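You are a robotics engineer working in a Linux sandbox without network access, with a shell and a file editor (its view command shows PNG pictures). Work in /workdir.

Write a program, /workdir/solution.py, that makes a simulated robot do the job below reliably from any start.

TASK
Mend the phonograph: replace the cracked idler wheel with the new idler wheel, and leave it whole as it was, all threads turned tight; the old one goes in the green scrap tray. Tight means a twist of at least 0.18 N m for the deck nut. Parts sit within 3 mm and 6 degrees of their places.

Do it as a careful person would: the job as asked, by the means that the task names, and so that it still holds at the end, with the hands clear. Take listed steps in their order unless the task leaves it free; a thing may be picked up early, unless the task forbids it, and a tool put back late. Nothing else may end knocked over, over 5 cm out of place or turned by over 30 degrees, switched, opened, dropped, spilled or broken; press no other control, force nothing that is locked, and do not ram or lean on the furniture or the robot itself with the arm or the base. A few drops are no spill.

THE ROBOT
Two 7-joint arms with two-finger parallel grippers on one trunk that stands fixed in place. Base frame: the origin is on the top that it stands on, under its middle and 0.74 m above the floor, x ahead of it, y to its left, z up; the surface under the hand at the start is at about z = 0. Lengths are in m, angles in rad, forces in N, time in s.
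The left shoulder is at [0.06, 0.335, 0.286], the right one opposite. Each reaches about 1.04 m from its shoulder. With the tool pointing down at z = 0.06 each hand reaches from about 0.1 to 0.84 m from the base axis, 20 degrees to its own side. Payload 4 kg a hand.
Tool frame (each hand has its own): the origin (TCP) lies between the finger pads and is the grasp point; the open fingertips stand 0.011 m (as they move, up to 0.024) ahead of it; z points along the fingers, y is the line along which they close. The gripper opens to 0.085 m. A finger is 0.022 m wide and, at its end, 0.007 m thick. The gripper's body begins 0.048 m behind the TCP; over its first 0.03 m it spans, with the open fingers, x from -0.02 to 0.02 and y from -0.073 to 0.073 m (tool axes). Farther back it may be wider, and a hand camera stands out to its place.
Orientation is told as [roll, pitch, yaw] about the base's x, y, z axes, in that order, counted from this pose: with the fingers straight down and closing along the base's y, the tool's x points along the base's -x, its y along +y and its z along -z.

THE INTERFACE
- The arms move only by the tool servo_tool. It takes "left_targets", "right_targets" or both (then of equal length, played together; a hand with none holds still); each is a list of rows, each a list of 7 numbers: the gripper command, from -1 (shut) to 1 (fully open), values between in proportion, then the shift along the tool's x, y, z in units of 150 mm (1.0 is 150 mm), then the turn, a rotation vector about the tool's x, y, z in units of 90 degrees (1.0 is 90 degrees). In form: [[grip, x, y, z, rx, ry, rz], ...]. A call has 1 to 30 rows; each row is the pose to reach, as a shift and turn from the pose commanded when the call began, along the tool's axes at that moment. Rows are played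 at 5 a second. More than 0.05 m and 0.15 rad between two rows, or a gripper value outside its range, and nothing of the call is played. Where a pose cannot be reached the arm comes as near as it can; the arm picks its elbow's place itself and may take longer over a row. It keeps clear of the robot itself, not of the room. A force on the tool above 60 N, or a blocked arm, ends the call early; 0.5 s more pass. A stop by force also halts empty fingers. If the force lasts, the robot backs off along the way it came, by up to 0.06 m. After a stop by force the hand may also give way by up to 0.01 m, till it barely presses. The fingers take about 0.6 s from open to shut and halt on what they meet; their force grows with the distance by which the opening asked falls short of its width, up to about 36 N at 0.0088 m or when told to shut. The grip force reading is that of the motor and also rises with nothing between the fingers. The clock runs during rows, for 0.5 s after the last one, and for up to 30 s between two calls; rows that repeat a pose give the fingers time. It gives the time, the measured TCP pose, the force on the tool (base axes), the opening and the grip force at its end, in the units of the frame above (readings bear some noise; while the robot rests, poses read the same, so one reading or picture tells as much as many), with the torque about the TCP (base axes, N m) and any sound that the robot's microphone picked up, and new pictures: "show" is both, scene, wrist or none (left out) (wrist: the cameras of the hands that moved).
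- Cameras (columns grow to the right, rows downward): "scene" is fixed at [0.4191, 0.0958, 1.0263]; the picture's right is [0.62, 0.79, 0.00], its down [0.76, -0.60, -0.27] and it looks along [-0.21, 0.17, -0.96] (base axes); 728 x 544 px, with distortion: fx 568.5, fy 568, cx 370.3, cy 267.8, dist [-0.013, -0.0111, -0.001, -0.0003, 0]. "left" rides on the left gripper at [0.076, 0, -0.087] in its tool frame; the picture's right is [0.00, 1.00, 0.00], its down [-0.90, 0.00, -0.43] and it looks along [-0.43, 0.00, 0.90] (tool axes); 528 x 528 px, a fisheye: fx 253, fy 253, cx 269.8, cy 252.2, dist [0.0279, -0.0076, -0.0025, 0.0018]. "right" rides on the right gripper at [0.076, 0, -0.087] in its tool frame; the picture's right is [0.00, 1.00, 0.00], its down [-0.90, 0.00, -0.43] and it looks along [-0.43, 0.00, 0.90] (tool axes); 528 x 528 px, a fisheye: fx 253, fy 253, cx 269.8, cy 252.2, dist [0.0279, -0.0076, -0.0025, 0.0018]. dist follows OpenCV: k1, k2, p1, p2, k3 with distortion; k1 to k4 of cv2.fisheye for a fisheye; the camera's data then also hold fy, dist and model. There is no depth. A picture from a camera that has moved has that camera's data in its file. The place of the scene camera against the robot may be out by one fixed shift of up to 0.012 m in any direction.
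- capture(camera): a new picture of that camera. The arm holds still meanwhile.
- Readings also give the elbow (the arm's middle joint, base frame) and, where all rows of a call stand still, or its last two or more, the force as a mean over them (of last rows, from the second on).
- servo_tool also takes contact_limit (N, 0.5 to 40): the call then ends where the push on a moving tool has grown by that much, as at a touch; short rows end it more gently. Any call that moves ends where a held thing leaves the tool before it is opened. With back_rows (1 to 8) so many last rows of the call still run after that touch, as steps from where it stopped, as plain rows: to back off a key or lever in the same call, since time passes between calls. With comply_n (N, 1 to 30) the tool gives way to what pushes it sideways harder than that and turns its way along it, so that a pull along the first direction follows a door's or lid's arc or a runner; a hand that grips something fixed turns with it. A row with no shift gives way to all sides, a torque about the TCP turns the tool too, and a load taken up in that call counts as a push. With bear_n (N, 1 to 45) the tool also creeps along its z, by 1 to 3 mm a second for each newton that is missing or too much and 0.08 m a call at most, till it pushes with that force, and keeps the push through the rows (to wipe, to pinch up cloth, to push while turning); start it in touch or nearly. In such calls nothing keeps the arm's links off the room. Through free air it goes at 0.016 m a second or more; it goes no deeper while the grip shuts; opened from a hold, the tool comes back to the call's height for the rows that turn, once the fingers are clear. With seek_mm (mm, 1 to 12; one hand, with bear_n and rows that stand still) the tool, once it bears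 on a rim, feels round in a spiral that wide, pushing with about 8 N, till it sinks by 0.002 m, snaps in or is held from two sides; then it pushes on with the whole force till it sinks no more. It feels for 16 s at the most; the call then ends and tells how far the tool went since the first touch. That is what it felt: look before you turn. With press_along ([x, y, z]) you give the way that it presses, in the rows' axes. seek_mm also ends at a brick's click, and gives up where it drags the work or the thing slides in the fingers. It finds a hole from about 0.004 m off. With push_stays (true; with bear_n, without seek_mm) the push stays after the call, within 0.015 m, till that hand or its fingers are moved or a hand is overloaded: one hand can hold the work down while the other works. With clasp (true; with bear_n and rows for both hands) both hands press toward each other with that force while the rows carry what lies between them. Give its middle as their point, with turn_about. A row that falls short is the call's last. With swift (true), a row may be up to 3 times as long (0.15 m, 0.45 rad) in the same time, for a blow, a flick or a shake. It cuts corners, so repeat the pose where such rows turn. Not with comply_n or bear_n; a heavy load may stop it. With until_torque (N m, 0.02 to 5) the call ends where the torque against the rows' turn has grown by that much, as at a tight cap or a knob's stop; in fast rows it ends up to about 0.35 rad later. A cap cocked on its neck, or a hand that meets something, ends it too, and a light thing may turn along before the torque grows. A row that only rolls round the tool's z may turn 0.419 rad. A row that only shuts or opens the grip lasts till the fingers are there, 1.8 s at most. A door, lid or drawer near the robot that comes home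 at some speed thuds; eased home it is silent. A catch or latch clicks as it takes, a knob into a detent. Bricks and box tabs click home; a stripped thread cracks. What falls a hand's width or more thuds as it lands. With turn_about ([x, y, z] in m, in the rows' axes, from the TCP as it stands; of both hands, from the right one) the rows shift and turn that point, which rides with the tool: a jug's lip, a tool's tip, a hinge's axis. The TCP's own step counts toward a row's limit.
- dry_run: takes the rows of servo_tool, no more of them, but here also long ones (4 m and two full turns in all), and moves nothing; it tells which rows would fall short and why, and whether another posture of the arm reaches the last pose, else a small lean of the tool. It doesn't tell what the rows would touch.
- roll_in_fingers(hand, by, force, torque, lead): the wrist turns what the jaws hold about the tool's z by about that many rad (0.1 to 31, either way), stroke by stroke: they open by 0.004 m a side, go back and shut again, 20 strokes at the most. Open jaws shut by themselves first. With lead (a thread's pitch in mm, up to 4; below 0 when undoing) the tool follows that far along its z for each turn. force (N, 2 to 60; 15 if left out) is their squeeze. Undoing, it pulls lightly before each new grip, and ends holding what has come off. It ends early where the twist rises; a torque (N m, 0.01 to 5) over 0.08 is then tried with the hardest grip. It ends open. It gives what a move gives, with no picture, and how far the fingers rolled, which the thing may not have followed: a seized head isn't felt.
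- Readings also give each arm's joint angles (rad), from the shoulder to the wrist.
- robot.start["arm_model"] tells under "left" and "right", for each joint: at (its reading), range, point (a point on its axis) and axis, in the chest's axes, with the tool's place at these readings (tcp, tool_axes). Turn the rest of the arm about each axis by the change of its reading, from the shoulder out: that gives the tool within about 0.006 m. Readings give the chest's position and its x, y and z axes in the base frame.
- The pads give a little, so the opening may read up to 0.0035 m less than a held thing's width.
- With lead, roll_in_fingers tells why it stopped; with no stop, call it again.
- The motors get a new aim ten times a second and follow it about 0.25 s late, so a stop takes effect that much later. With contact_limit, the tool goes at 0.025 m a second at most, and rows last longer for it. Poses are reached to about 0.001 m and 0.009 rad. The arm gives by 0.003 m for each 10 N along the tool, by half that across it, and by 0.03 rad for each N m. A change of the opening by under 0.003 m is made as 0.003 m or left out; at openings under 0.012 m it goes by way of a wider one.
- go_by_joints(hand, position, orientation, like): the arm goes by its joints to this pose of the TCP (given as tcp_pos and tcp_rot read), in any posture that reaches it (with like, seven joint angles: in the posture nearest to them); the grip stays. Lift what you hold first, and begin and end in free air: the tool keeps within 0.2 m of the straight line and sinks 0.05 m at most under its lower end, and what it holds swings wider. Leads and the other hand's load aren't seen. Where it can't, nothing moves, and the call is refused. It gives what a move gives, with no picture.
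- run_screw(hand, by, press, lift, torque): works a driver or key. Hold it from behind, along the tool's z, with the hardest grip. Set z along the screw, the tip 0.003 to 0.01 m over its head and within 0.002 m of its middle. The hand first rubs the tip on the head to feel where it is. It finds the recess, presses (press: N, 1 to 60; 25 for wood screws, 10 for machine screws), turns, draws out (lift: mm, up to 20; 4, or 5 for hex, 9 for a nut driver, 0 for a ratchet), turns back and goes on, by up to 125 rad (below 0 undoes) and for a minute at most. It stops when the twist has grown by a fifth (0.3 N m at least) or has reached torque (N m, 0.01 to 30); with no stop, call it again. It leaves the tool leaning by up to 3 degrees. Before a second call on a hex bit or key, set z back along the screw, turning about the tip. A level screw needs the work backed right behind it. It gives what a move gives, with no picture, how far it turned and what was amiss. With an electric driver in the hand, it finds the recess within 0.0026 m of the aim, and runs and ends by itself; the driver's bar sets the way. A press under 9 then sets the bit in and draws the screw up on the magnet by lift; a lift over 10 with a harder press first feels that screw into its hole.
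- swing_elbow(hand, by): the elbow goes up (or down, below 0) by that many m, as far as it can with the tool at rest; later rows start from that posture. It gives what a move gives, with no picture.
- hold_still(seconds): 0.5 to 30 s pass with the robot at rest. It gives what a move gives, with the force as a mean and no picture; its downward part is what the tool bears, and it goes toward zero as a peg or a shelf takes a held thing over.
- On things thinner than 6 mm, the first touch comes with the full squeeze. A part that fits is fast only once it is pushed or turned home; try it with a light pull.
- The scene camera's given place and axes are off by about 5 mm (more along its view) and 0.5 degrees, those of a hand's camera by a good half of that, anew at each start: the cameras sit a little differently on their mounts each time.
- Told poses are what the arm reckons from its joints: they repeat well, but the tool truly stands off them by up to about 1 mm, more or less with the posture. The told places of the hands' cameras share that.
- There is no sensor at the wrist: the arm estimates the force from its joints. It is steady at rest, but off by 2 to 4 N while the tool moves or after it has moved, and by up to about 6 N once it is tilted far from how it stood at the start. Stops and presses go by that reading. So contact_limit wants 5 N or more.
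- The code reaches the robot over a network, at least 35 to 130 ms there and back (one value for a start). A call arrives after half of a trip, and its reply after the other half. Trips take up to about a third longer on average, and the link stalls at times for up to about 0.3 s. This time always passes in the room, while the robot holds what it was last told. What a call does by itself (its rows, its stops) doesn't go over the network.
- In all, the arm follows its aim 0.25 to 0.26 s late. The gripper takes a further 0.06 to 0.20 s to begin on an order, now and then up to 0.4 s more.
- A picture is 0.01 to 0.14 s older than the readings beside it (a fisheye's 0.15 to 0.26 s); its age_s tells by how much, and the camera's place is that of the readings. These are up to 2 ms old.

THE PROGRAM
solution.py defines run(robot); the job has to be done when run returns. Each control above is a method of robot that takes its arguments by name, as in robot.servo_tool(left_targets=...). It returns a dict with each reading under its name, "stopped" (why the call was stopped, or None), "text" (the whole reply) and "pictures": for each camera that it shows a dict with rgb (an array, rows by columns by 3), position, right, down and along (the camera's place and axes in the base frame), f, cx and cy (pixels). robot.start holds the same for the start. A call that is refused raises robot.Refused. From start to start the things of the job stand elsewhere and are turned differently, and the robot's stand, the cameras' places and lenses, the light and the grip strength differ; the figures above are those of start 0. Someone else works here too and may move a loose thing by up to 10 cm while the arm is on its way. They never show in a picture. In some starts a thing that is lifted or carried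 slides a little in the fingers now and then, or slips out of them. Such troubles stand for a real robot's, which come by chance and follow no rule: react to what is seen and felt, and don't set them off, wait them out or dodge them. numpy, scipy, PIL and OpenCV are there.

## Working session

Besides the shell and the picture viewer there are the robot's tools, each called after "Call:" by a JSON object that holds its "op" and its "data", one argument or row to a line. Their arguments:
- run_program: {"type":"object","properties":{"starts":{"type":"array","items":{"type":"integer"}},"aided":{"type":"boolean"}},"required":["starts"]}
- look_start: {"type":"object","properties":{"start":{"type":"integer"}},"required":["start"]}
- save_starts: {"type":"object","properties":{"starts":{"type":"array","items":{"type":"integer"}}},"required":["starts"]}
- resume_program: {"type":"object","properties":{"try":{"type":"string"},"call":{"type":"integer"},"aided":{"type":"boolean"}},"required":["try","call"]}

Start 0 reads:
time_s: 0.0
left_tcp_pos: [0.4846, 0.5401, 0.3054]
left_tcp_rot: [-0.002, -0.002, 0.0]
left_ft_force: [0.0, 0.0, 0.0]
left_wrist_torque: [0.0, 0.01, 0.01]
left_grip_width: 0.0853
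left_grasp_force: 0.1
left_joint angles: [-0.023, 0.449, 0.703, 1.374, -0.29, 1.422, -2.423]
left_elbow: [0.2459, 0.341, 0.6631]
right_tcp_pos: [0.376, 0.0099, 0.3345]
right_tcp_rot: [0.0, 0.0, 0.0]
right_ft_force: [-0.1, 0.0, 0.2]
right_wrist_torque: [0.0, 0.0, -0.02]
right_grip_width: 0.0853
right_grasp_force: 0.1
right_joint angles: [0.819, 0.37, 0.0, 1.309, 0.0, 1.463, 2.323]
right_elbow: [0.168, -0.223, 0.6781]
chest position: [0.0, -0.0001, 0.2857]
chest axes: [[1.0, -0.0002, 0.0], [0.0002, 1.0, 0.0], [0.0, 0.0, 1.0]]
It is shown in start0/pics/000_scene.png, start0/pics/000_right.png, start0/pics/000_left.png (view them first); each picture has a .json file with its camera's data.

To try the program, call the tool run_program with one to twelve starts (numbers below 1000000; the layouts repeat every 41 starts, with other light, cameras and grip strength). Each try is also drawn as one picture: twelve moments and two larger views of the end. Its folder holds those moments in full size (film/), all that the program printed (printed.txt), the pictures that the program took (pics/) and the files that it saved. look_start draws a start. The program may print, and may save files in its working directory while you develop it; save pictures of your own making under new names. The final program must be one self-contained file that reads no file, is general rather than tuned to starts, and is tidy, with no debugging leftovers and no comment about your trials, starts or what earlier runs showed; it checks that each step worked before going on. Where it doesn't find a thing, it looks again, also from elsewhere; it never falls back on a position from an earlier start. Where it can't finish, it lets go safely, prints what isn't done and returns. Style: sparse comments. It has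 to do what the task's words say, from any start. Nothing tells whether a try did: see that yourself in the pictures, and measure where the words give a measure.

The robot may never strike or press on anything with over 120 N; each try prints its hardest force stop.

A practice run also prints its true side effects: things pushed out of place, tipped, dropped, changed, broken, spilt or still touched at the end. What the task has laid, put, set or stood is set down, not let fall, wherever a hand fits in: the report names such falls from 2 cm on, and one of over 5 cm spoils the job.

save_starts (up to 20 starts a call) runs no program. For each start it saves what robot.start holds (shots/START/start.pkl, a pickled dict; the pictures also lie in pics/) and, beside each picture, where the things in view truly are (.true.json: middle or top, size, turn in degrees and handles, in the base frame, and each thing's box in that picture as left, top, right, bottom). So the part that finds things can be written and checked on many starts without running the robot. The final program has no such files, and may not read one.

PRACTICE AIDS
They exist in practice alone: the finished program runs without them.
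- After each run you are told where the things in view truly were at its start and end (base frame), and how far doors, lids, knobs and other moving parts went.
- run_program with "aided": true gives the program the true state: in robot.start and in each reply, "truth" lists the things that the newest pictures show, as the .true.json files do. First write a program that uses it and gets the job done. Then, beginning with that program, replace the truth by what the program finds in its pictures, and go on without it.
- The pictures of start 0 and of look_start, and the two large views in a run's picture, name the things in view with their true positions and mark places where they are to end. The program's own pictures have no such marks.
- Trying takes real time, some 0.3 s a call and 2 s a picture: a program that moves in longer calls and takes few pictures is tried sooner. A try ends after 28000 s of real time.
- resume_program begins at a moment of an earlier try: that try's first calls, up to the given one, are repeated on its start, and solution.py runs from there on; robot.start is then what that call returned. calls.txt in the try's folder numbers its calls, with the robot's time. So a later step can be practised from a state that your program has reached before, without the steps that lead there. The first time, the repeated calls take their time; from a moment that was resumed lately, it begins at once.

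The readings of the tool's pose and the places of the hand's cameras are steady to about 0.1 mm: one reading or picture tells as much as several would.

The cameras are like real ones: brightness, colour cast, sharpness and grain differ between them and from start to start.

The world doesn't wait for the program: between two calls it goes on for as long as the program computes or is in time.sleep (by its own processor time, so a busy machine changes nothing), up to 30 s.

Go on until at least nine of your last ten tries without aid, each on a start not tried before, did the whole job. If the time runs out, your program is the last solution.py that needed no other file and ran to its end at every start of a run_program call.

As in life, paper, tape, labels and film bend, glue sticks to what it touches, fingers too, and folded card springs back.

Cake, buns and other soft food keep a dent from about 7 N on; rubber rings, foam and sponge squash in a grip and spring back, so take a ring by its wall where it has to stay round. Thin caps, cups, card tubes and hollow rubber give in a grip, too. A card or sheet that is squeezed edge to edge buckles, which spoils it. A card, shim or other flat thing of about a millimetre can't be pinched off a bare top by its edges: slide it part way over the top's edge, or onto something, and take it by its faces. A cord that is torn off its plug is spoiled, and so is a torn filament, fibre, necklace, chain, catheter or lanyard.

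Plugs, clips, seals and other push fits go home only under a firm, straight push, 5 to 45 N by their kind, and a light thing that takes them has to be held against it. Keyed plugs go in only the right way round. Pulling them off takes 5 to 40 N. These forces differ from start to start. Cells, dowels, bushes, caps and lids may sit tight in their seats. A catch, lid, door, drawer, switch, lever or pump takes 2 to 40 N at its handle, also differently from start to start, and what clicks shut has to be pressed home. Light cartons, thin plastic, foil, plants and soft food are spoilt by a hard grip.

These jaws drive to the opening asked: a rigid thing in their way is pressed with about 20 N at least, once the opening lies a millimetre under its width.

```bash
cd /workdir && ls -laR . | head -50 && cat start0/pics/*.json
```

```text
.:
total 16
drwxr-xr-x  4 agent agent 4096 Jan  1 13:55 .
drwxr-xr-x 22 root  root  4096 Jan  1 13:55 ..
drwxr-xr-x  2 agent agent 4096 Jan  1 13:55 pics
drwxr-xr-x  3 agent agent 4096 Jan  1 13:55 start0

./pics:
total 8
drwxr-xr-x 2 agent agent 4096 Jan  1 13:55 .
drwxr-xr-x 4 agent agent 4096 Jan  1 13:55 ..

./start0:
total 12
drwxr-xr-x 3 agent agent 4096 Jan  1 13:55 .
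drwxr-xr-x 4 agent agent 4096 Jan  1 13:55 ..
drwxr-xr-x 2 agent agent 4096 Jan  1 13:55 pics

./start0/pics:
total 1288
drwxr-xr-x 2 agent agent   4096 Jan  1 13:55 .
drwxr-xr-x 3 agent agent   4096 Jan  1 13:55 ..
-rw-r--r-- 1 agent agent    270 Jan  1  1970 000_left.json
-rw-r--r-- 1 agent agent 415261 Jan  1  1970 000_left.png
-rw-r--r-- 1 agent agent    270 Jan  1  1970 000_right.json
-rw-r--r-- 1 agent agent 397767 Jan  1  1970 000_right.png
-rw-r--r-- 1 agent agent    275 Jan  1  1970 000_scene.json
-rw-r--r-- 1 agent agent 476049 Jan  1  1970 000_scene.png
{"position": [0.4085, 0.5407, 0.3923], "right": [-0.0007, 1.0, -0.0025], "down": [0.902, 0.0018, 0.4317], "along": [0.4317, -0.002, -0.902], "f": 253.0, "cx": 269.8, "cy": 252.2, "fy": 253.0, "dist": [0.0279, -0.0076, -0.0025, 0.0018], "model": "fisheye", "age_s": 0.23}{"position": [0.2986, 0.011, 0.4216], "right": [0.0003, 1.0, -0.0009], "down": [0.903, 0.0001, 0.4295], "along": [0.4295, -0.0009, -0.903], "f": 253.0, "cx": 269.8, "cy": 252.2, "fy": 253.0, "dist": [0.0279, -0.0076, -0.0025, 0.0018], "model": "fisheye", "age_s": 0.202}{"position": [0.4191, 0.0958, 1.0263], "right": [0.6194, 0.7851, 0.0], "down": [0.7553, -0.5959, -0.2728], "along": [-0.2142, 0.169, -0.9621], "f": 568.5, "cx": 370.3, "cy": 267.8, "fy": 568.0, "dist": [-0.013, -0.0111, -0.001, -0.0003, 0], "model": "radial", "age_s": 0.022}
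```

View /workdir/start0/pics/000_scene.png

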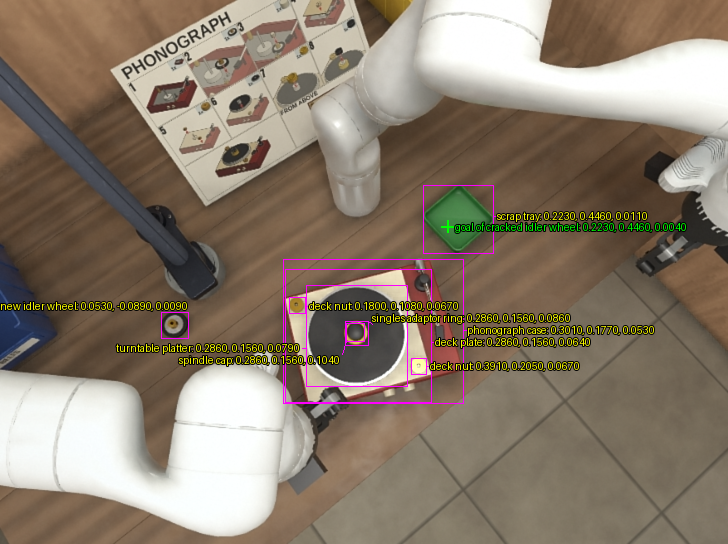

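View /workdir/start0/pics/000_right.png

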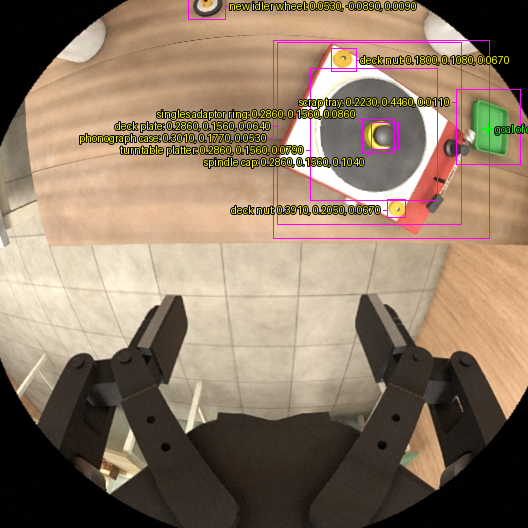

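View /workdir/start0/pics/000_left.png

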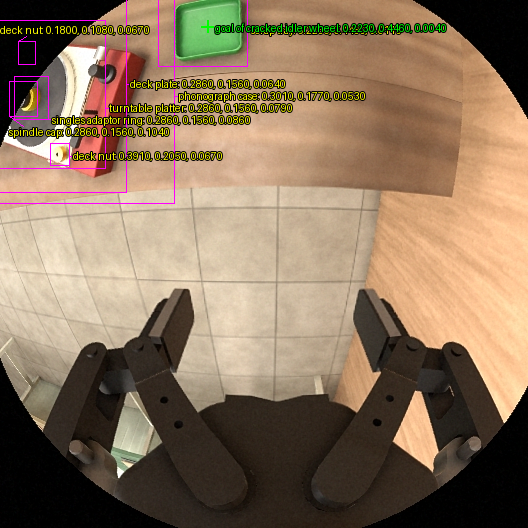

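Call:
{"op": "save_starts", "data": {
  "starts": [0,1,2,3,4,5,6,7,8,9,10,11,12,13,14,15,16,17,18,19]
}}

```text
shots/0: start.pkl, pics/000_scene.true.json, pics/000_right.true.json, pics/000_left.true.json
shots/1: start.pkl, pics/000_scene.true.json, pics/000_right.true.json, pics/000_left.true.json
shots/2: start.pkl, pics/000_scene.true.json, pics/000_right.true.json, pics/000_left.true.json
shots/3: start.pkl, pics/000_scene.true.json, pics/000_right.true.json, pics/000_left.true.json
shots/4: start.pkl, pics/000_scene.true.json, pics/000_right.true.json, pics/000_left.true.json
shots/5: start.pkl, pics/000_scene.true.json, pics/000_right.true.json, pics/000_left.true.json
shots/6: start.pkl, pics/000_scene.true.json, pics/000_right.true.json, pics/000_left.true.json
shots/7: start.pkl, pics/000_scene.true.json, pics/000_right.true.json, pics/000_left.true.json
shots/8: start.pkl, pics/000_scene.true.json, pics/000_right.true.json, pics/000_left.true.json
shots/9: start.pkl, pics/000_scene.true.json, pics/000_right.true.json, pics/000_left.true.json
shots/10: start.pkl, pics/000_scene.true.json, pics/000_right.true.json, pics/000_left.true.json
shots/11: start.pkl, pics/000_scene.true.json, pics/000_right.true.json, pics/000_left.true.json
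shots/12: start.pkl, pics/000_scene.true.json, pics/000_right.true.json, pics/000_left.true.json
shots/13: start.pkl, pics/000_scene.true.json, pics/000_right.true.json, pics/000_left.true.json
shots/14: start.pkl, pics/000_scene.true.json, pics/000_right.true.json, pics/000_left.true.json
shots/15: start.pkl, pics/000_scene.true.json, pics/000_right.true.json, pics/000_left.true.json
shots/16: start.pkl, pics/000_scene.true.json, pics/000_right.true.json, pics/000_left.true.json
shots/17: start.pkl, pics/000_scene.true.json, pics/000_right.true.json, pics/000_left.true.json
shots/18: start.pkl, pics/000_scene.true.json, pics/000_right.true.json, pics/000_left.true.json
shots/19: start.pkl, pics/000_scene.true.json, pics/000_right.true.json, pics/000_left.true.json
```

```bash
cd /workdir && nproc && free -g && python3 -c "import cv2, scipy, numpy, sys; print(cv2.__version__, scipy.__version__, numpy.__version__, sys.version)"; pip list 2>/dev/null | head -50
```

```text
2
               total        used        free      shared  buff/cache   available
Mem:               3           0           3           0           0           3
Swap:              0           0           0
4.12.0 1.16.1 2.3.5 3.13.15 (main, Aug  5 2026, 12:25:43) [GCC 15.3.0]
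```

```bash
cd /workdir && ls -R shots/0 && cat shots/0/pics/000_scene.true.json && python3 -c "
import pickle
s=pickle.load(open('shots/0/start.pkl','rb'))
for k,v in s.items():
    if k=='pictures':
        for c,p in v.items(): print(c,{a:(b if a!='rgb' else b.shape) for a,b in p.items()})
    else: print(k,repr(v))
"
```

```text
shots/0:
pics
start.pkl

shots/0/pics:
000_left.json
000_left.png
000_left.true.json
000_right.json
000_right.png
000_right.true.json
000_scene.json
000_scene.png
000_scene.true.json
{"time_s": 0.0, "things": [{"name": "phonograph case", "centre": [0.301, 0.177, 0.053], "size": [0.27, 0.21, 0.105], "yaw": 66.0, "tilt": 0, "foot_top_z": [0.0, 0.105], "box": [283, 259, 463, 403]}, {"name": "new idler wheel", "centre": [0.053, -0.089, 0.009], "size": [0.048, 0.048, 0.018], "yaw": 9.0, "tilt": 0, "foot_top_z": [0.0, 0.018], "box": [161, 312, 188, 338]}, {"name": "deck plate", "centre": [0.286, 0.156, 0.064], "size": [0.21, 0.19, 0.018], "yaw": 66.0, "tilt": 0, "foot_top_z": [0.055, 0.073], "box": [285, 269, 431, 402]}, {"name": "turntable platter", "centre": [0.286, 0.156, 0.079], "size": [0.17, 0.17, 0.034], "yaw": 66.0, "tilt": 0, "foot_top_z": [0.062, 0.096], "box": [306, 285, 407, 386]}, {"name": "singles adaptor ring", "centre": [0.286, 0.156, 0.086], "size": [0.038, 0.038, 0.016], "yaw": 66.0, "tilt": 0, "foot_top_z": [0.078, 0.094], "box": [345, 321, 368, 345]}, {"name": "deck nut", "centre": [0.18, 0.108, 0.067], "size": [0.026, 0.026, 0.015], "yaw": 66.0, "tilt": 0, "foot_top_z": [0.059, 0.074], "box": [289, 297, 305, 313]}, {"name": "deck nut", "centre": [0.391, 0.205, 0.067], "size": [0.026, 0.026, 0.015], "yaw": 66.0, "tilt": 0, "foot_top_z": [0.059, 0.074], "box": [411, 358, 426, 374]}, {"name": "spindle cap", "centre": [0.286, 0.156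, 0.104], "size": [0.029, 0.029, 0.015], "yaw": 66.0, "tilt": 0, "foot_top_z": [0.096, 0.111], "box": [346, 323, 364, 341]}, {"name": "green scrap tray", "top": [0.223, 0.446, 0.004], "size": [0.088, 0.088], "yaw": -87.0}, {"name": "scrap tray", "centre": [0.223, 0.446, 0.011], "size": [0.1, 0.1, 0.022], "yaw": 93.0, "tilt": 0, "foot_top_z": [0.0, 0.022], "box": [423, 185, 493, 253]}]}stopped None
text 'time_s: 0.0\nleft_tcp_pos: [0.4846, 0.5401, 0.3054]\nleft_tcp_rot: [-0.002, -0.002, 0.0]\nleft_ft_force: [0.0, 0.0, 0.0]\nleft_wrist_torque: [0.0, 0.01, 0.01]\nleft_grip_width: 0.0853\nleft_grasp_force: 0.1\nleft_joint angles: [-0.023, 0.449, 0.703, 1.374, -0.29, 1.422, -2.423]\nleft_elbow: [0.2459, 0.341, 0.6631]\nright_tcp_pos: [0.376, 0.0099, 0.3345]\nright_tcp_rot: [0.0, 0.0, 0.0]\nright_ft_force: [-0.1, 0.0, 0.2]\nright_wrist_torque: [0.0, 0.0, -0.02]\nright_grip_width: 0.0853\nright_grasp_force: 0.1\nright_joint angles: [0.819, 0.37, 0.0, 1.309, 0.0, 1.463, 2.323]\nright_elbow: [0.168, -0.223, 0.6781]\nchest position: [0.0, -0.0001, 0.2857]\nchest axes: [[1.0, -0.0002, 0.0], [0.0002, 1.0, 0.0], [0.0, 0.0, 1.0]]'
time_s 0.0
left_tcp_pos [0.4846, 0.5401, 0.3054]
left_tcp_rot [-0.002, -0.002, 0.0]
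left_ft_force [0.0, 0.0, 0.0]
left_wrist_torque [0.0, 0.01, 0.01]
left_grip_width 0.0853
left_grasp_force 0.1
left_joint angles [-0.023, 0.449, 0.703, 1.374, -0.29, 1.422, -2.423]
left_elbow [0.2459, 0.341, 0.6631]
right_tcp_pos [0.376, 0.0099, 0.3345]
right_tcp_rot [0.0, 0.0, 0.0]
right_ft_force [-0.1, 0.0, 0.2]
right_wrist_torque [0.0, 0.0, -0.02]
right_grip_width 0.0853
right_grasp_force 0.1
right_joint angles [0.819, 0.37, 0.0, 1.309, 0.0, 1.463, 2.323]
right_elbow [0.168, -0.223, 0.6781]
chest position [0.0, -0.0001, 0.2857]
chest axes [[1.0, -0.0002, 0.0], [0.0002, 1.0, 0.0], [0.0, 0.0, 1.0]]
scene {'position': array([0.4191, 0.0958, 1.0263]), 'right': array([0.6194, 0.7851, 0.    ]), 'down': array([ 0.7553, -0.5959, -0.2728]), 'along': array([-0.2142,  0.169 , -0.9621]), 'f': 568.5, 'cx': 370.3, 'cy': 267.8, 'fy': 568.0, 'dist': array([-0.013 , -0.0111, -0.001 , -0.0003,  0.    ]), 'model': 'radial', 'age_s': 0.022, 'rgb': (544, 728, 3)}
right {'position': array([0.2986, 0.011 , 0.4216]), 'right': array([ 3.e-04,  1.e+00, -9.e-04]), 'down': array([9.030e-01, 1.000e-04, 4.295e-01]), 'along': array([ 4.295e-01, -9.000e-04, -9.030e-01]), 'f': 253.0, 'cx': 269.8, 'cy': 252.2, 'fy': 253.0, 'dist': array([ 0.0279, -0.0076, -0.0025,  0.0018]), 'model': 'fisheye', 'age_s': 0.202, 'rgb': (528, 528, 3)}
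left {'position': array([0.4085, 0.5407, 0.3923]), 'right': array([-7.0e-04,  1.0e+00, -2.5e-03]), 'down': array([0.902 , 0.0018, 0.4317]), 'along': array([ 0.4317, -0.002 , -0.902 ]), 'f': 253.0, 'cx': 269.8, 'cy': 252.2, 'fy': 253.0, 'dist': array([ 0.0279, -0.0076, -0.0025,  0.0018]), 'model': 'fisheye', 'age_s': 0.23, 'rgb': (528, 528, 3)}
arm_model {'left': {'at': [-0.02304, 0.44785, 0.70284, 1.37375, -0.29025, 1.42262, -2.42339], 'range': [[-3.05433, 3.05433], [-2.19911, 2.19911], [-3.05433, 3.05433], [0.03491, 2.53073], [-3.05433, 3.05433], [-2.04204, 2.04204], [-3.05433, 3.05433]], 'point': [[0.06, 0.33, -0.1283], [0.0599, 0.3354, 0.0], [0.1508, 0.3439, 0.1897], [0.2457, 0.3412, 0.3775], [0.4047, 0.4721, 0.345], [0.4836, 0.541, 0.3294], [0.4841, 0.5405, 0.1619]], 'axis': [[0.0, 0.0, -1.0], [-0.0231, 0.9997, 0.0], [0.4329, 0.01, 0.9014], [-0.6001, 0.7494, 0.2799], [0.7444, 0.6512, -0.1475], [-0.6588, 0.7523, -0.0033], [0.0022, -0.0024, -1.0]], 'slides': [False, False, False, False, False, False, False], 'tcp': [0.4845, 0.5401, 0.0199], 'tool_axes': [[-1.0, -0.001, -0.0022], [-0.001, 1.0, -0.0024], [0.0022, -0.0024, -1.0]]}, 'right': {'at': [0.81908, 0.36949, -0.00017, 1.3097, 0.00035, 1.46293, 2.32234], 'range': [[-3.05433, 3.05433], [-2.19911, 2.19911], [-3.05433, 3.05433], [0.03491, 2.53073], [-3.05433, 3.05433], [-2.04204, 2.04204], [-3.05433, 3.05433]], 'point': [[0.06, -0.33, -0.1283], [0.0639, -0.3337, 0.0], [0.1205, -0.2825, 0.1962], [0.1677, -0.2227, 0.3924], [0.3045, -0.0669, 0.3699], [0.3763, 0.0101, 0.3584], [0.3762, 0.0101, 0.191]], 'axis': [[0.0, 0.0, 1.0], [-0.7305, 0.6829, 0.0], [-0.2466, -0.2638, -0.9325], [-0.7306, 0.6828, 0.0], [-0.6788, -0.7263, 0.1081], [-0.7306, 0.6828, -0.0003], [0.0001, 0.0005, 1.0]], 'slides': [False, False, False, False, False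, False, False], 'tcp': [0.3761, 0.0101, 0.0489], 'tool_axes': [[-1.0, 0.0001, 0.0001], [0.0001, 1.0, -0.0005], [-0.0001, -0.0005, -1.0]]}}
```

Call:
{"op": "save_starts", "data": {
  "starts": [20,21,22,23,24,25,26,27,28,29,30,31,32,33,34,35,36,37,38,39]
}}

```text
shots/20: start.pkl, pics/000_scene.true.json, pics/000_right.true.json, pics/000_left.true.json
shots/21: start.pkl, pics/000_scene.true.json, pics/000_right.true.json, pics/000_left.true.json
shots/22: start.pkl, pics/000_scene.true.json, pics/000_right.true.json, pics/000_left.true.json
shots/23: start.pkl, pics/000_scene.true.json, pics/000_right.true.json, pics/000_left.true.json
shots/24: start.pkl, pics/000_scene.true.json, pics/000_right.true.json, pics/000_left.true.json
shots/25: start.pkl, pics/000_scene.true.json, pics/000_right.true.json, pics/000_left.true.json
shots/26: start.pkl, pics/000_scene.true.json, pics/000_right.true.json, pics/000_left.true.json
shots/27: start.pkl, pics/000_scene.true.json, pics/000_right.true.json, pics/000_left.true.json
shots/28: start.pkl, pics/000_scene.true.json, pics/000_right.true.json, pics/000_left.true.json
shots/29: start.pkl, pics/000_scene.true.json, pics/000_right.true.json, pics/000_left.true.json
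shots/30: start.pkl, pics/000_scene.true.json, pics/000_right.true.json, pics/000_left.true.json
shots/31: start.pkl, pics/000_scene.true.json, pics/000_right.true.json, pics/000_left.true.json
shots/32: start.pkl, pics/000_scene.true.json, pics/000_right.true.json, pics/000_left.true.json
shots/33: start.pkl, pics/000_scene.true.json, pics/000_right.true.json, pics/000_left.true.json
shots/34: start.pkl, pics/000_scene.true.json, pics/000_right.true.json, pics/000_left.true.json
shots/35: start.pkl, pics/000_scene.true.json, pics/000_right.true.json, pics/000_left.true.json
shots/36: start.pkl, pics/000_scene.true.json, pics/000_right.true.json, pics/000_left.true.json
shots/37: start.pkl, pics/000_scene.true.json, pics/000_right.true.json, pics/000_left.true.json
shots/38: start.pkl, pics/000_scene.true.json, pics/000_right.true.json, pics/000_left.true.json
shots/39: start.pkl, pics/000_scene.true.json, pics/000_right.true.json, pics/000_left.true.json
```

Call:
{"op": "save_starts", "data": {
  "starts": [40]
}}

```text
shots/40: start.pkl, pics/000_scene.true.json, pics/000_right.true.json, pics/000_left.true.json
```

```bash
cd /workdir && cat > tab.py <<'E'
import json,pickle,numpy as np
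for s in range(41):
    d={}
    for c in ['scene','left','right']:
        for t in json.load(open(f'shots/{s}/pics/000_{c}.true.json'))['things']:
            key=t['name']
            p=t.get('centre',t.get('top'))
            d.setdefault(key,{})[tuple(p)]=t
    st=pickle.load(open(f'shots/{s}/start.pkl','rb'))
    print(s,'L',st['left_tcp_pos'],st['left_tcp_rot'],'R',st['right_tcp_pos'],st['right_tcp_rot'], st['chest position'], st['pictures']['scene']['position'])
    for k,v in d.items():
        for p,t in v.items():
            print('    ',k,p,t['size'],t['yaw'],t.get('foot_top_z'))
E
python3 tab.py | head -150
```

```text
0 L [0.4846, 0.5401, 0.3054] [-0.002, -0.002, 0.0] R [0.376, 0.0099, 0.3345] [0.0, 0.0, 0.0] [0.0, -0.0001, 0.2857] [0.4191 0.0958 1.0263]
     phonograph case (0.301, 0.177, 0.053) [0.27, 0.21, 0.105] 66.0 [0.0, 0.105]
     new idler wheel (0.053, -0.089, 0.009) [0.048, 0.048, 0.018] 9.0 [0.0, 0.018]
     deck plate (0.286, 0.156, 0.064) [0.21, 0.19, 0.018] 66.0 [0.055, 0.073]
     turntable platter (0.286, 0.156, 0.079) [0.17, 0.17, 0.034] 66.0 [0.062, 0.096]
     singles adaptor ring (0.286, 0.156, 0.086) [0.038, 0.038, 0.016] 66.0 [0.078, 0.094]
     deck nut (0.18, 0.108, 0.067) [0.026, 0.026, 0.015] 66.0 [0.059, 0.074]
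     deck nut (0.391, 0.205, 0.067) [0.026, 0.026, 0.015] 66.0 [0.059, 0.074]
     spindle cap (0.286, 0.156, 0.104) [0.029, 0.029, 0.015] 66.0 [0.096, 0.111]
     green scrap tray (0.223, 0.446, 0.004) [0.088, 0.088] -87.0 None
     scrap tray (0.223, 0.446, 0.011) [0.1, 0.1, 0.022] 93.0 [0.0, 0.022]
1 L [0.4567, -0.0527, 0.3904] [-0.002, 0.0, 0.0] R [0.4403, -0.5314, 0.3354] [0.0, 0.002, 0.002] [-0.0001, 0.0001, 0.2858] [0.2686 0.0455 0.9702]
     phonograph case (0.36, -0.219, 0.053) [0.27, 0.21, 0.105] 151.0 [0.0, 0.105]
     new idler wheel (0.171, -0.37, 0.009) [0.048, 0.048, 0.018] -131.0 [0.0, 0.018]
     deck plate (0.379, -0.236, 0.064) [0.21, 0.19, 0.018] 151.0 [0.055, 0.073]
     turntable platter (0.379, -0.236, 0.079) [0.17, 0.17, 0.034] 151.0 [0.062, 0.096]
     singles adaptor ring (0.379, -0.236, 0.086) [0.038, 0.038, 0.016] 151.0 [0.078, 0.094]
     deck nut (0.417, -0.346, 0.067) [0.026, 0.026, 0.015] 151.0 [0.059, 0.074]
     deck nut (0.342, -0.126, 0.067) [0.026, 0.026, 0.015] 151.0 [0.059, 0.074]
     spindle cap (0.379, -0.236, 0.104) [0.029, 0.029, 0.015] 151.0 [0.096, 0.111]
     green scrap tray (0.078, -0.105, 0.004) [0.088, 0.088] -46.0 None
     parts bin (0.396, -0.863, 0.063) [0.15, 0.235, 0.125] 135.0 [0.0, 0.125]
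2 L [0.3594, 0.1118, 0.3836] [0.0, 0.0, 0.0] R [0.3911, -0.2435, 0.3667] [-0.002, -0.002, -0.003] [0.0, 0.0, 0.2858] [0.5756 0.1635 0.9855]
     phonograph case (0.452, -0.014, 0.053) [0.27, 0.21, 0.105] 131.0 [0.0, 0.105]
     new idler wheel (0.647, 0.211, 0.009) [0.048, 0.048, 0.018] -133.0 [0.0, 0.018]
     deck plate (0.465, -0.036, 0.064) [0.21, 0.19, 0.018] 131.0 [0.055, 0.073]
     turntable platter (0.465, -0.036, 0.079) [0.17, 0.17, 0.034] 131.0 [0.062, 0.096]
     singles adaptor ring (0.465, -0.036, 0.086) [0.038, 0.038, 0.016] 131.0 [0.078, 0.094]
     deck nut (0.464, -0.152, 0.067) [0.026, 0.026, 0.015] 131.0 [0.059, 0.074]
     deck nut (0.466, 0.08, 0.067) [0.026, 0.026, 0.015] 131.0 [0.059, 0.074]
     spindle cap (0.465, -0.036, 0.104) [0.029, 0.029, 0.015] 131.0 [0.096, 0.111]
     green scrap tray (0.201, 0.061, 0.004) [0.088, 0.088] 10.0 None
     leaflet (0.443, -0.335, 0.133) [0.42, 0.193, 0.265] 174.0 [0.0, 0.265]
     scrap tray (0.201, 0.061, 0.011) [0.1, 0.1, 0.022] -170.0 [0.0, 0.022]
3 L [0.3527, 0.2944, 0.3724] [0.0, 0.0, 0.0] R [0.3751, -0.0255, 0.3418] [0.0, 0.0, 0.0] [-0.0, -0.0001, 0.2858] [0.5764 0.297  1.0313]
     phonograph case (0.392, 0.161, 0.053) [0.27, 0.21, 0.105] -170.0 [0.0, 0.105]
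     new idler wheel (0.591, 0.03, 0.009) [0.048, 0.048, 0.018] 20.0 [0.0, 0.018]
     deck plate (0.417, 0.161, 0.064) [0.21, 0.19, 0.018] -170.0 [0.055, 0.073]
     turntable platter (0.417, 0.161, 0.079) [0.17, 0.17, 0.034] -170.0 [0.062, 0.096]
     singles adaptor ring (0.417, 0.161, 0.086) [0.038, 0.038, 0.016] -170.0 [0.078, 0.094]
     deck nut (0.516, 0.1, 0.067) [0.026, 0.026, 0.015] -170.0 [0.059, 0.074]
     deck nut (0.318, 0.222, 0.067) [0.026, 0.026, 0.015] -170.0 [0.059, 0.074]
     spindle cap (0.417, 0.161, 0.104) [0.029, 0.029, 0.015] -170.0 [0.096, 0.111]
     green scrap tray (0.132, 0.0, 0.004) [0.088, 0.088] -5.0 None
     leaflet (0.523, -0.249, 0.133) [0.42, 0.193, 0.265] 164.0 [0.0, 0.265]
     scrap tray (0.132, 0.0, 0.011) [0.1, 0.1, 0.022] 175.0 [0.0, 0.022]
4 L [0.4232, 0.1794, 0.3346] [0.0, 0.002, 0.0] R [0.4006, -0.2254, 0.3741] [0.0, -0.002, 0.0] [0.0, -0.0001, 0.2859] [0.6923 0.5198 1.258 ]
     phonograph case (0.478, -0.055, 0.053) [0.27, 0.21, 0.105] 170.0 [0.0, 0.105]
     new idler wheel (0.634, 0.128, 0.009) [0.048, 0.048, 0.018] 150.0 [0.0, 0.018]
     deck plate (0.502, -0.064, 0.064) [0.21, 0.19, 0.018] 170.0 [0.055, 0.073]
     turntable platter (0.502, -0.064, 0.079) [0.17, 0.17, 0.034] 170.0 [0.062, 0.096]
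     singles adaptor ring (0.502, -0.064, 0.086) [0.038, 0.038, 0.016] 170.0 [0.078, 0.094]
     deck nut (0.574, -0.155, 0.067) [0.026, 0.026, 0.015] 170.0 [0.059, 0.074]
     deck nut (0.43, 0.027, 0.067) [0.026, 0.026, 0.015] 170.0 [0.059, 0.074]
     spindle cap (0.502, -0.064, 0.104) [0.029, 0.029, 0.015] 170.0 [0.096, 0.111]
     green scrap tray (0.359, 0.164, 0.004) [0.088, 0.088] -160.0 None
     leaflet (0.522, -0.302, 0.133) [0.42, 0.193, 0.265] 178.0 [0.0, 0.265]
     scrap tray (0.359, 0.164, 0.011) [0.1, 0.1, 0.022] 20.0 [0.0, 0.022]
5 L [0.4273, 0.1697, 0.3217] [0.0, -0.002, 0.0] R [0.4344, -0.1499, 0.3386] [0.0, 0.0, 0.0] [0.0001, -0.0, 0.2858] [0.6306 0.2362 0.9236]
     phonograph case (0.404, 0.049, 0.053) [0.27, 0.21, 0.105] 155.0 [0.0, 0.105]
     new idler wheel (0.634, 0.03, 0.009) [0.048, 0.048, 0.018] 135.0 [0.0, 0.018]
     deck plate (0.425, 0.034, 0.064) [0.21, 0.19, 0.018] 155.0 [0.055, 0.073]
     turntable platter (0.425, 0.034, 0.079) [0.17, 0.17, 0.034] 155.0 [0.062, 0.096]
     singles adaptor ring (0.425, 0.034, 0.086) [0.038, 0.038, 0.016] 155.0 [0.078, 0.094]
     deck nut (0.471, -0.072, 0.067) [0.026, 0.026, 0.015] 155.0 [0.059, 0.074]
     deck nut (0.378, 0.14, 0.067) [0.026, 0.026, 0.015] 155.0 [0.059, 0.074]
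     spindle cap (0.425, 0.034, 0.104) [0.029, 0.029, 0.015] 155.0 [0.096, 0.111]
     green scrap tray (0.148, -0.03, 0.004) [0.088, 0.088] 18.0 None
     leaflet (0.359, -0.266, 0.133) [0.42, 0.193, 0.265] 166.0 [0.0, 0.265]
6 L [0.4596, -0.0212, 0.3753] [-0.002, 0.0, 0.005] R [0.4468, -0.4716, 0.3441] [0.0, 0.0, 0.0] [-0.0001, 0.0001, 0.2858] [-0.4793  0.4762  0.9188]
     phonograph case (0.262, -0.139, 0.053) [0.27, 0.21, 0.105] -92.0 [0.0, 0.105]
     new idler wheel (0.113, 0.177, 0.009) [0.048, 0.048, 0.018] 125.0 [0.0, 0.018]
     deck plate (0.268, -0.114, 0.064) [0.21, 0.19, 0.018] -92.0 [0.055, 0.073]
     turntable platter (0.268, -0.114, 0.079) [0.17, 0.17, 0.034] -92.0 [0.062, 0.096]
     singles adaptor ring (0.268, -0.114, 0.086) [0.038, 0.038, 0.016] -92.0 [0.078, 0.094]
     deck nut (0.348, -0.03, 0.067) [0.026, 0.026, 0.015] -92.0 [0.059, 0.074]
     deck nut (0.188, -0.198, 0.067) [0.026, 0.026, 0.015] -92.0 [0.059, 0.074]
     spindle cap (0.268, -0.114, 0.104) [0.029, 0.029, 0.015] -92.0 [0.096, 0.111]
     green scrap tray (0.315, -0.366, 0.004) [0.088, 0.088] 69.0 None
     parts bin (0.53, -0.65, 0.063) [0.15, 0.235, 0.125] -90.0 [0.0, 0.125]
     leaflet (0.576, -0.238, 0.133) [0.42, 0.193, 0.265] -71.0 [0.0, 0.265]
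     scrap tray (0.315, -0.366, 0.011) [0.1, 0.1, 0.022] -111.0 [0.0, 0.022]
7 L [0.4595, 0.0231, 0.3846] [-0.002, 0.0, 0.0] R [0.4962, -0.3674, 0.3161] [0.0, -0.004, -0.002] [0.0, -0.0001, 0.2857] [ 0.9434 -0.3031  0.7006]
     phonograph case (0.294, -0.096, 0.053) [0.27, 0.21, 0.105] 32.0 [0.0, 0.105]
     new idler wheel (0.062, -0.146, 0.009) [0.048, 0.048, 0.018] 67.0 [0.0, 0.018]
     deck plate (0.27, -0.105, 0.064) [0.21, 0.19, 0.018] 32.0 [0.055, 0.073]
     turntable platter (0.27, -0.105, 0.079) [0.17, 0.17, 0.034] 32.0 [0.062, 0.096]
     singles adaptor ring (0.27, -0.105, 0.086) [0.038, 0.038, 0.016] 32.0 [0.078, 0.094]
     deck nut (0.155, -0.085, 0.067) [0.026, 0.026, 0.015] 32.0 [0.059, 0.074]
     deck nut (0.384, -0.125, 0.067) [0.026, 0.026, 0.015] 32.0 [0.059, 0.074]
     spindle cap (0.27, -0.105, 0.104) [0.029, 0.029, 0.015] 32.0 [0.096, 0.111]
     green scrap tray (0.578, -0.05, 0.004) [0.088, 0.088] -158.0 None
     leaflet (0.411, 0.216, 0.133) [0.42, 0.193, 0.265] -3.0 [0.0, 0.265]
     scrap tray (0.578, -0.05, 0.011) [0.1, 0.1, 0.022] 22.0 [0.0, 0.022]
8 L [0.4004, 0.3671, 0.3808] [0.0, 0.0, 0.0] R [0.3758, -0.0122, 0.3504] [-0.002, 0.001, 0.0] [0.0001, -0.0, 0.2858] [0.0774 0.4723 1.315 ]
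     phonograph case (0.495, 0.187, 0.053) [0.27, 0.21, 0.105] 179.0 [0.0, 0.105]
     new idler wheel (0.635, 0.022, 0.009) [0.048, 0.048, 0.018] -144.0 [0.0, 0.018]
     deck plate (0.52, 0.182, 0.064) [0.21, 0.19, 0.018] 179.0 [0.055, 0.073]
     turntable platter (0.52, 0.182, 0.079) [0.17, 0.17, 0.034] 179.0 [0.062, 0.096]
     singles adaptor ring (0.52, 0.182, 0.086) [0.038, 0.038, 0.016] 179.0 [0.078, 0.094]
     deck nut (0.605, 0.103, 0.067) [0.026, 0.026, 0.015] 179.0 [0.059, 0.074]
     deck nut (0.434, 0.26, 0.067) [0.026, 0.026, 0.015] 179.0 [0.059, 0.074]
     spindle cap (0.52, 0.182, 0.104) [0.029, 0.029, 0.015] 179.0 [0.096, 0.111]
     green scrap tray (0.235, 0.271, 0.004) [0.088, 0.088] -10.0 None
     leaflet (0.309, -0.173, 0.133) [0.42, 0.193, 0.265] 179.0 [0.0, 0.265]
     scrap tray (0.235, 0.271, 0.011) [0.1, 0.1, 0.022] 170.0 [0.0, 0.022]
9 L [0.4225, 0.182, 0.3137] [0.0, -0.002, 0.0] R [0.43, -0.1625, 0.3662] [0.0, 0.0, 0.002] [0.0001, -0.0, 0.2859] [1.1337 0.392  1.0309]
     phonograph case (0.303, 0.02, 0.053) [0.27, 0.21, 0.105] 179.0 [0.0, 0.105]
     new idler wheel (0.35, 0.331, 0.009) [0.048, 0.048, 0.018] -33.0 [0.0, 0.018]
     deck plate (0.327, 0.015, 0.064) [0.21, 0.19, 0.018] 179.0 [0.055, 0.073]
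     turntable platter (0.327, 0.015, 0.079) [0.17, 0.17, 0.034] 179.0 [0.062, 0.096]
     singles adaptor ring (0.327, 0.015, 0.086) [0.038, 0.038, 0.016] 179.0 [0.078, 0.094]
     deck nut (0.413, -0.064, 0.067) [0.026, 0.026, 0.015] 179.0 [0.059, 0.074]
     deck nut (0.242, 0.094, 0.067) [0.026, 0.026, 0.015] 179.0 [0.059, 0.074]
     spindle cap (0.327, 0.015, 0.104) [0.029, 0.029, 0.015] 179.0 [0.096, 0.111]
     green scrap tray (0.089, 0.152, 0.004) [0.088, 0.088] -10.0 None
     leaflet (0.432, -0.237, 0.133) [0.42, 0.193, 0.265] 170.0 [0.0, 0.265]
10 L [0.3306, 0.179, 0.3779] [0.0, 0.0, -0.002] R [0.4398, -0.1351, 0.2865] [0.0, 0.0, -0.002] [0.0001, 0.0003, 0.2858] [ 0.3578 -0.1737  1.0191]
     phonograph case (0.276, 0.026, 0.053) [0.27, 0.21, 0.105] -27.0 [0.0, 0.105]
     new idler wheel (0.129, -0.25, 0.009) [0.048, 0.048, 0.018] -35.0 [0.0, 0.018]
     deck plate (0.256, 0.042, 0.064) [0.21, 0.19, 0.018] -27.0 [0.055, 0.073]
     turntable platter (0.256, 0.042, 0.079) [0.17, 0.17, 0.034] -27.0 [0.062, 0.096]
     singles adaptor ring (0.256, 0.042, 0.086) [0.038, 0.038, 0.016] -27.0 [0.078, 0.094]
     deck nut (0.213, 0.15, 0.067) [0.026, 0.026, 0.015] -27.0 [0.059, 0.074]
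     deck nut (0.298, -0.066, 0.067) [0.026, 0.026, 0.015] -27.0 [0.059, 0.074]
     spindle cap (0.256, 0.042, 0.104) [0.029, 0.029, 0.015] -27.0 [0.096, 0.111]
     green scrap tray (0.539, 0.051, 0.004) [0.088, 0.088] -171.0 None
     leaflet (0.352, 0.373, 0.133) [0.42, 0.193, 0.265] 4.0 [0.0, 0.265]
     scrap tray (0.539, 0.051, 0.011) [0.1, 0.1, 0.022] 9.0 [0.0, 0.022]
11 L [0.5437, -0.0017, 0.2971] [-0.002, 0.0, 0.002] R [0.4995, -0.3359, 0.2966] [0.0, -0.002, -0.002] [-0.0, -0.0001, 0.2858] [ 1.2655 -0.6504  1.3111]
     phonograph case (0.253, -0.112, 0.053) [0.27, 0.21, 0.105] 23.0 [0.0, 0.105]
     new idler wheel (0.19, 0.102, 0.009) [0.048, 0.048, 0.018] -69.0 [0.0, 0.018]
     deck plate (0.228, -0.117, 0.064) [0.21, 0.19, 0.018] 23.0 [0.055, 0.073]
     turntable platter (0.228, -0.117, 0.079) [0.17, 0.17, 0.034] 23.0 [0.062, 0.096]
     singles adaptor ring (0.228, -0.117, 0.086) [0.038, 0.038, 0.016] 23.0 [0.078, 0.094]
     deck nut (0.118, -0.08, 0.067) [0.026, 0.026, 0.015] 23.0 [0.059, 0.074]
     deck nut (0.338, -0.154, 0.067) [0.026, 0.026, 0.015] 23.0 [0.059, 0.074]
     spindle cap (0.228, -0.117, 0.104) [0.029, 0.029, 0.015] 23.0 [0.096, 0.111]
     green scrap tray (0.541, -0.027, 0.004) [0.088, 0.088] 163.0 None
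     scrap tray (0.541, -0.027, 0.011) [0.1, 0.1, 0.022] -17.0 [0.0, 0.022]
     leaflet (0.377, 0.303, 0.133) [0.42, 0.193, 0.265] 6.0 [0.0, 0.265]
12 L [0.4563, -0.0559, 0.3898] [0.0, 0.0, 0.0] R [0.3576, -0.5153, 0.3398] [0.0, 0.0, 0.0] [-0.0001, 0.0001, 0.2859] [ 0.0356 -0.1143  0.9628]
     phonograph case (0.237, -0.159, 0.053) [0.27, 0.21, 0.105] -97.0 [0.0, 0.105]
     new idler wheel (0.305, 0.038, 0.009) [0.048, 0.048, 0.018] -163.0 [0.0, 0.018]
     deck plate (0.245, -0.135, 0.064) [0.21, 0.19, 0.018] -97.0 [0.055, 0.073]
     turntable platter (0.245, -0.135, 0.079) [0.17, 0.17, 0.034] -97.0 [0.062, 0.096]
     singles adaptor ring (0.245, -0.135, 0.086) [0.038, 0.038, 0.016] -97.0 [0.078, 0.094]
     deck nut (0.331, -0.058, 0.067) [0.026, 0.026, 0.015] -97.0 [0.059, 0.074]
     deck nut (0.158, -0.212, 0.067) [0.026, 0.026, 0.015] -97.0 [0.059, 0.074]
     spindle cap (0.245, -0.135, 0.104) [0.029, 0.029, 0.015] -97.0 [0.096, 0.111]Traceback (most recent call last):
  File "/workdir/tab.py", line 13, in <module>
    print('    ',k,p,t['size'],t['yaw'],t.get('foot_top_z'))
    ~~~~~^^^^^^^^^^^^^^^^^^^^^^^^^^^^^^^^^^^^^^^^^^^^^^^^^^^
BrokenPipeError: [Errno 32] Broken pipe
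```

```bash
cd /workdir && python3 -c "
import cv2,numpy as np
for k in range(4):
    ims=[cv2.imread(f'shots/{s}/pics/000_scene.png') for s in range(k*12,min(41,k*12+12))]
    ims=[cv2.resize(i,(546,408),interpolation=cv2.INTER_AREA) for i in ims]
    while len(ims)<12: ims.append(np.zeros_like(ims[0]))
    cv2.imwrite(f'pics/m{k}.png',np.vstack([np.hstack(ims[r*3:r*3+3]) for r in range(4)]))
"
```

```text
(no output)
```

View /workdir/pics/m0.png

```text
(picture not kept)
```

```bash
cd /workdir && cat > lay.py <<'E'
import json,pickle,numpy as np,cv2
def things(s):
    d={}
    for c in ['scene','left','right']:
        for t in json.load(open(f'shots/{s}/pics/000_{c}.true.json'))['things']:
            p=t.get('centre',t.get('top'))
            d[(t['name'],tuple(p))]=t
    return list(d.values())
if __name__=='__main__':
    tiles=[]
    names=set()
    for s in range(42):
        im=np.full((260,260,3),255,np.uint8)
        if s<41:
            P=lambda x,y:(int(130-y*150),int(190-x*150))
            for yy in (0,0.335,-0.335): cv2.circle(im,P(0.06 if yy else 0,yy),7,(0,0,0),1)
            for t in things(s):
                names.add(t['name'])
                p=t.get('centre',t.get('top')); a=np.radians(t['yaw']); sx,sy=t['size'][:2]
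                R=np.array([[np.cos(a),-np.sin(a)],[np.sin(a),np.cos(a)]])
                pts=np.array([P(*(p[:2]+R@np.array([i*sx/2,j*sy/2]))) for i,j in ((1,1),(1,-1),(-1,-1),(-1,1))])
                col={'phonograph case':(0,0,255),'new idler wheel':(255,0,255),'scrap tray':(0,160,0),'green scrap tray':(0,160,0),'leaflet':(120,120,120),'parts bin':(255,0,0)}.get(t['name'],(0,180,220))
                cv2.polylines(im,[pts],True,col,1)
            st=pickle.load(open(f'shots/{s}/start.pkl','rb'))
            for h in ('left','right'): cv2.drawMarker(im,P(*st[h+'_tcp_pos'][:2]),(0,0,0),cv2.MARKER_CROSS,6)
            cv2.putText(im,str(s),(3,15),0,.5,(0,0,0))
        cv2.rectangle(im,(0,0),(259,259),(0,0,0))
        tiles.append(im)
    cv2.imwrite('pics/lay.png',np.vstack([np.hstack(tiles[r*7:r*7+7]) for r in range(6)]))
    print(names)
    for s in range(41):
        d={t['name']:t for t in things(s)}
        g=lambda n:(d[n].get('centre',d[n].get('top'))[:2],d[n]['yaw']) if n in d else None
        print(s,'deck',g('deck plate'),'new',g('new idler wheel'),'tray',g('green scrap tray'),'leaf',g('leaflet'))
E
python3 lay.py
```

```text
{'singles adaptor ring', 'new idler wheel', 'turntable platter', 'phonograph case', 'scrap tray', 'spindle cap', 'deck nut', 'leaflet', 'deck plate', 'parts bin', 'green scrap tray'}
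0 deck ([0.286, 0.156], 66.0) new ([0.053, -0.089], 9.0) tray ([0.223, 0.446], -87.0) leaf None
1 deck ([0.379, -0.236], 151.0) new ([0.171, -0.37], -131.0) tray ([0.078, -0.105], -46.0) leaf None
2 deck ([0.465, -0.036], 131.0) new ([0.647, 0.211], -133.0) tray ([0.201, 0.061], 10.0) leaf ([0.443, -0.335], 174.0)
3 deck ([0.417, 0.161], -170.0) new ([0.591, 0.03], 20.0) tray ([0.132, 0.0], -5.0) leaf ([0.523, -0.249], 164.0)
4 deck ([0.502, -0.064], 170.0) new ([0.634, 0.128], 150.0) tray ([0.359, 0.164], -160.0) leaf ([0.522, -0.302], 178.0)
5 deck ([0.425, 0.034], 155.0) new ([0.634, 0.03], 135.0) tray ([0.148, -0.03], 18.0) leaf ([0.359, -0.266], 166.0)
6 deck ([0.268, -0.114], -92.0) new ([0.113, 0.177], 125.0) tray ([0.315, -0.366], 69.0) leaf ([0.576, -0.238], -71.0)
7 deck ([0.27, -0.105], 32.0) new ([0.062, -0.146], 67.0) tray ([0.578, -0.05], -158.0) leaf ([0.411, 0.216], -3.0)
8 deck ([0.52, 0.182], 179.0) new ([0.635, 0.022], -144.0) tray ([0.235, 0.271], -10.0) leaf ([0.309, -0.173], 179.0)
9 deck ([0.327, 0.015], 179.0) new ([0.35, 0.331], -33.0) tray ([0.089, 0.152], -10.0) leaf ([0.432, -0.237], 170.0)
10 deck ([0.256, 0.042], -27.0) new ([0.129, -0.25], -35.0) tray ([0.539, 0.051], -171.0) leaf ([0.352, 0.373], 4.0)
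11 deck ([0.228, -0.117], 23.0) new ([0.19, 0.102], -69.0) tray ([0.541, -0.027], 163.0) leaf ([0.377, 0.303], 6.0)
12 deck ([0.245, -0.135], -97.0) new ([0.305, 0.038], -163.0) tray ([0.285, -0.47], 75.0) leaf ([0.585, -0.227], -93.0)
13 deck ([0.485, 0.033], 155.0) new ([0.705, -0.024], 27.0) tray ([0.163, 0.078], -20.0) leaf ([0.365, -0.364], 173.0)
14 deck ([0.451, 0.142], 153.0) new ([0.68, 0.041], -121.0) tray ([0.179, -0.065], 25.0) leaf ([0.418, -0.332], 166.0)
15 deck ([0.376, 0.069], -178.0) new ([0.615, 0.064], -166.0) tray ([0.128, 0.034], 4.0) leaf ([0.4, -0.24], 162.0)
16 deck ([0.342, -0.248], -65.0) new ([0.323, -0.008], 166.0) tray ([0.283, -0.54], 62.0) leaf ([0.675, -0.404], -93.0)
17 deck ([0.477, 0.115], 173.0) new ([0.528, -0.083], 173.0) tray ([0.249, -0.086], -32.0) leaf ([0.405, -0.355], 168.0)
18 deck ([0.471, 0.052], -152.0) new ([0.672, 0.06], 95.0) tray ([0.174, 0.09], -19.0) leaf ([0.511, -0.312], 177.0)
19 deck ([0.429, 0.137], 147.0) new ([0.637, 0.104], 49.0) tray ([0.151, 0.045], 36.0) leaf ([0.416, -0.201], 175.0)
20 deck ([0.464, 0.088], -175.0) new ([0.458, -0.103], 82.0) tray ([0.146, 0.048], 27.0) leaf ([0.405, -0.288], 171.0)
21 deck ([0.277, -0.302], 88.0) new ([0.003, -0.439], 169.0) tray ([0.055, -0.175], -122.0) leaf None
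22 deck ([0.293, -0.154], -79.0) new ([0.266, 0.045], 132.0) tray ([0.304, -0.429], 95.0) leaf ([0.599, -0.333], -84.0)
23 deck ([0.461, -0.071], -172.0) new ([0.672, 0.037], -110.0) tray ([0.377, 0.18], 109.0) leaf ([0.388, -0.349], 177.0)
24 deck ([0.481, -0.089], 173.0) new ([0.614, 0.118], -154.0) tray ([0.405, 0.139], 62.0) leaf ([0.439, -0.333], -176.0)
25 deck ([0.366, -0.044], -178.0) new ([0.583, -0.022], 51.0) tray ([0.116, 0.133], -1.0) leaf ([0.404, -0.321], 178.0)
26 deck ([0.189, -0.032], -4.0) new ([0.014, -0.154], 127.0) tray ([0.489, -0.022], -174.0) leaf ([0.345, 0.205], 3.0)
27 deck ([0.285, -0.109], -96.0) new ([0.009, -0.211], 2.0) tray ([0.27, -0.431], 112.0) leaf ([0.537, -0.309], -94.0)
28 deck ([0.462, 0.062], 158.0) new ([0.714, 0.198], -67.0) tray ([0.175, 0.033], 4.0) leaf ([0.378, -0.246], 173.0)
29 deck ([0.301, 0.326], -96.0) new ([0.194, 0.559], -80.0) tray ([0.181, 0.04], 124.0) leaf ([0.563, 0.138], -99.0)
30 deck ([0.462, 0.157], -157.0) new ([0.653, 0.183], 82.0) tray ([0.137, 0.034], -11.0) leaf ([0.507, -0.279], -180.0)
31 deck ([0.495, 0.023], 157.0) new ([0.715, -0.098], -75.0) tray ([0.129, 0.064], 30.0) leaf ([0.481, -0.35], 168.0)
32 deck ([0.439, -0.011], 140.0) new ([0.678, 0.167], 120.0) tray ([0.147, 0.036], -6.0) leaf ([0.512, -0.3], -177.0)
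33 deck ([0.45, 0.079], -147.0) new ([0.535, -0.143], 72.0) tray ([0.151, 0.026], -11.0) leaf ([0.427, -0.338], 175.0)
34 deck ([0.281, 0.319], -107.0) new ([0.019, 0.499], 179.0) tray ([0.049, 0.206], 89.0) leaf ([0.544, 0.27], -94.0)
35 deck ([0.374, 0.124], -171.0) new ([0.633, 0.184], -148.0) tray ([0.105, 0.169], 17.0) leaf ([0.419, -0.197], -166.0)
36 deck ([0.458, 0.152], 154.0) new ([0.401, -0.073], -145.0) tray ([0.153, 0.148], -2.0) leaf ([0.467, -0.24], -180.0)
37 deck ([0.457, 0.195], 175.0) new ([0.731, 0.072], -87.0) tray ([0.163, 0.015], 9.0) leaf ([0.374, -0.284], 179.0)
38 deck ([0.188, -0.11], 10.0) new ([-0.006, -0.164], 141.0) tray ([0.478, -0.175], -148.0) leaf None
39 deck ([0.46, 0.193], -170.0) new ([0.56, -0.096], -60.0) tray ([0.2, 0.021], 0.0) leaf ([0.498, -0.269], -177.0)
40 deck ([0.449, 0.101], -136.0) new ([0.489, -0.132], 95.0) tray ([0.175, 0.072], 4.0) leaf None
```

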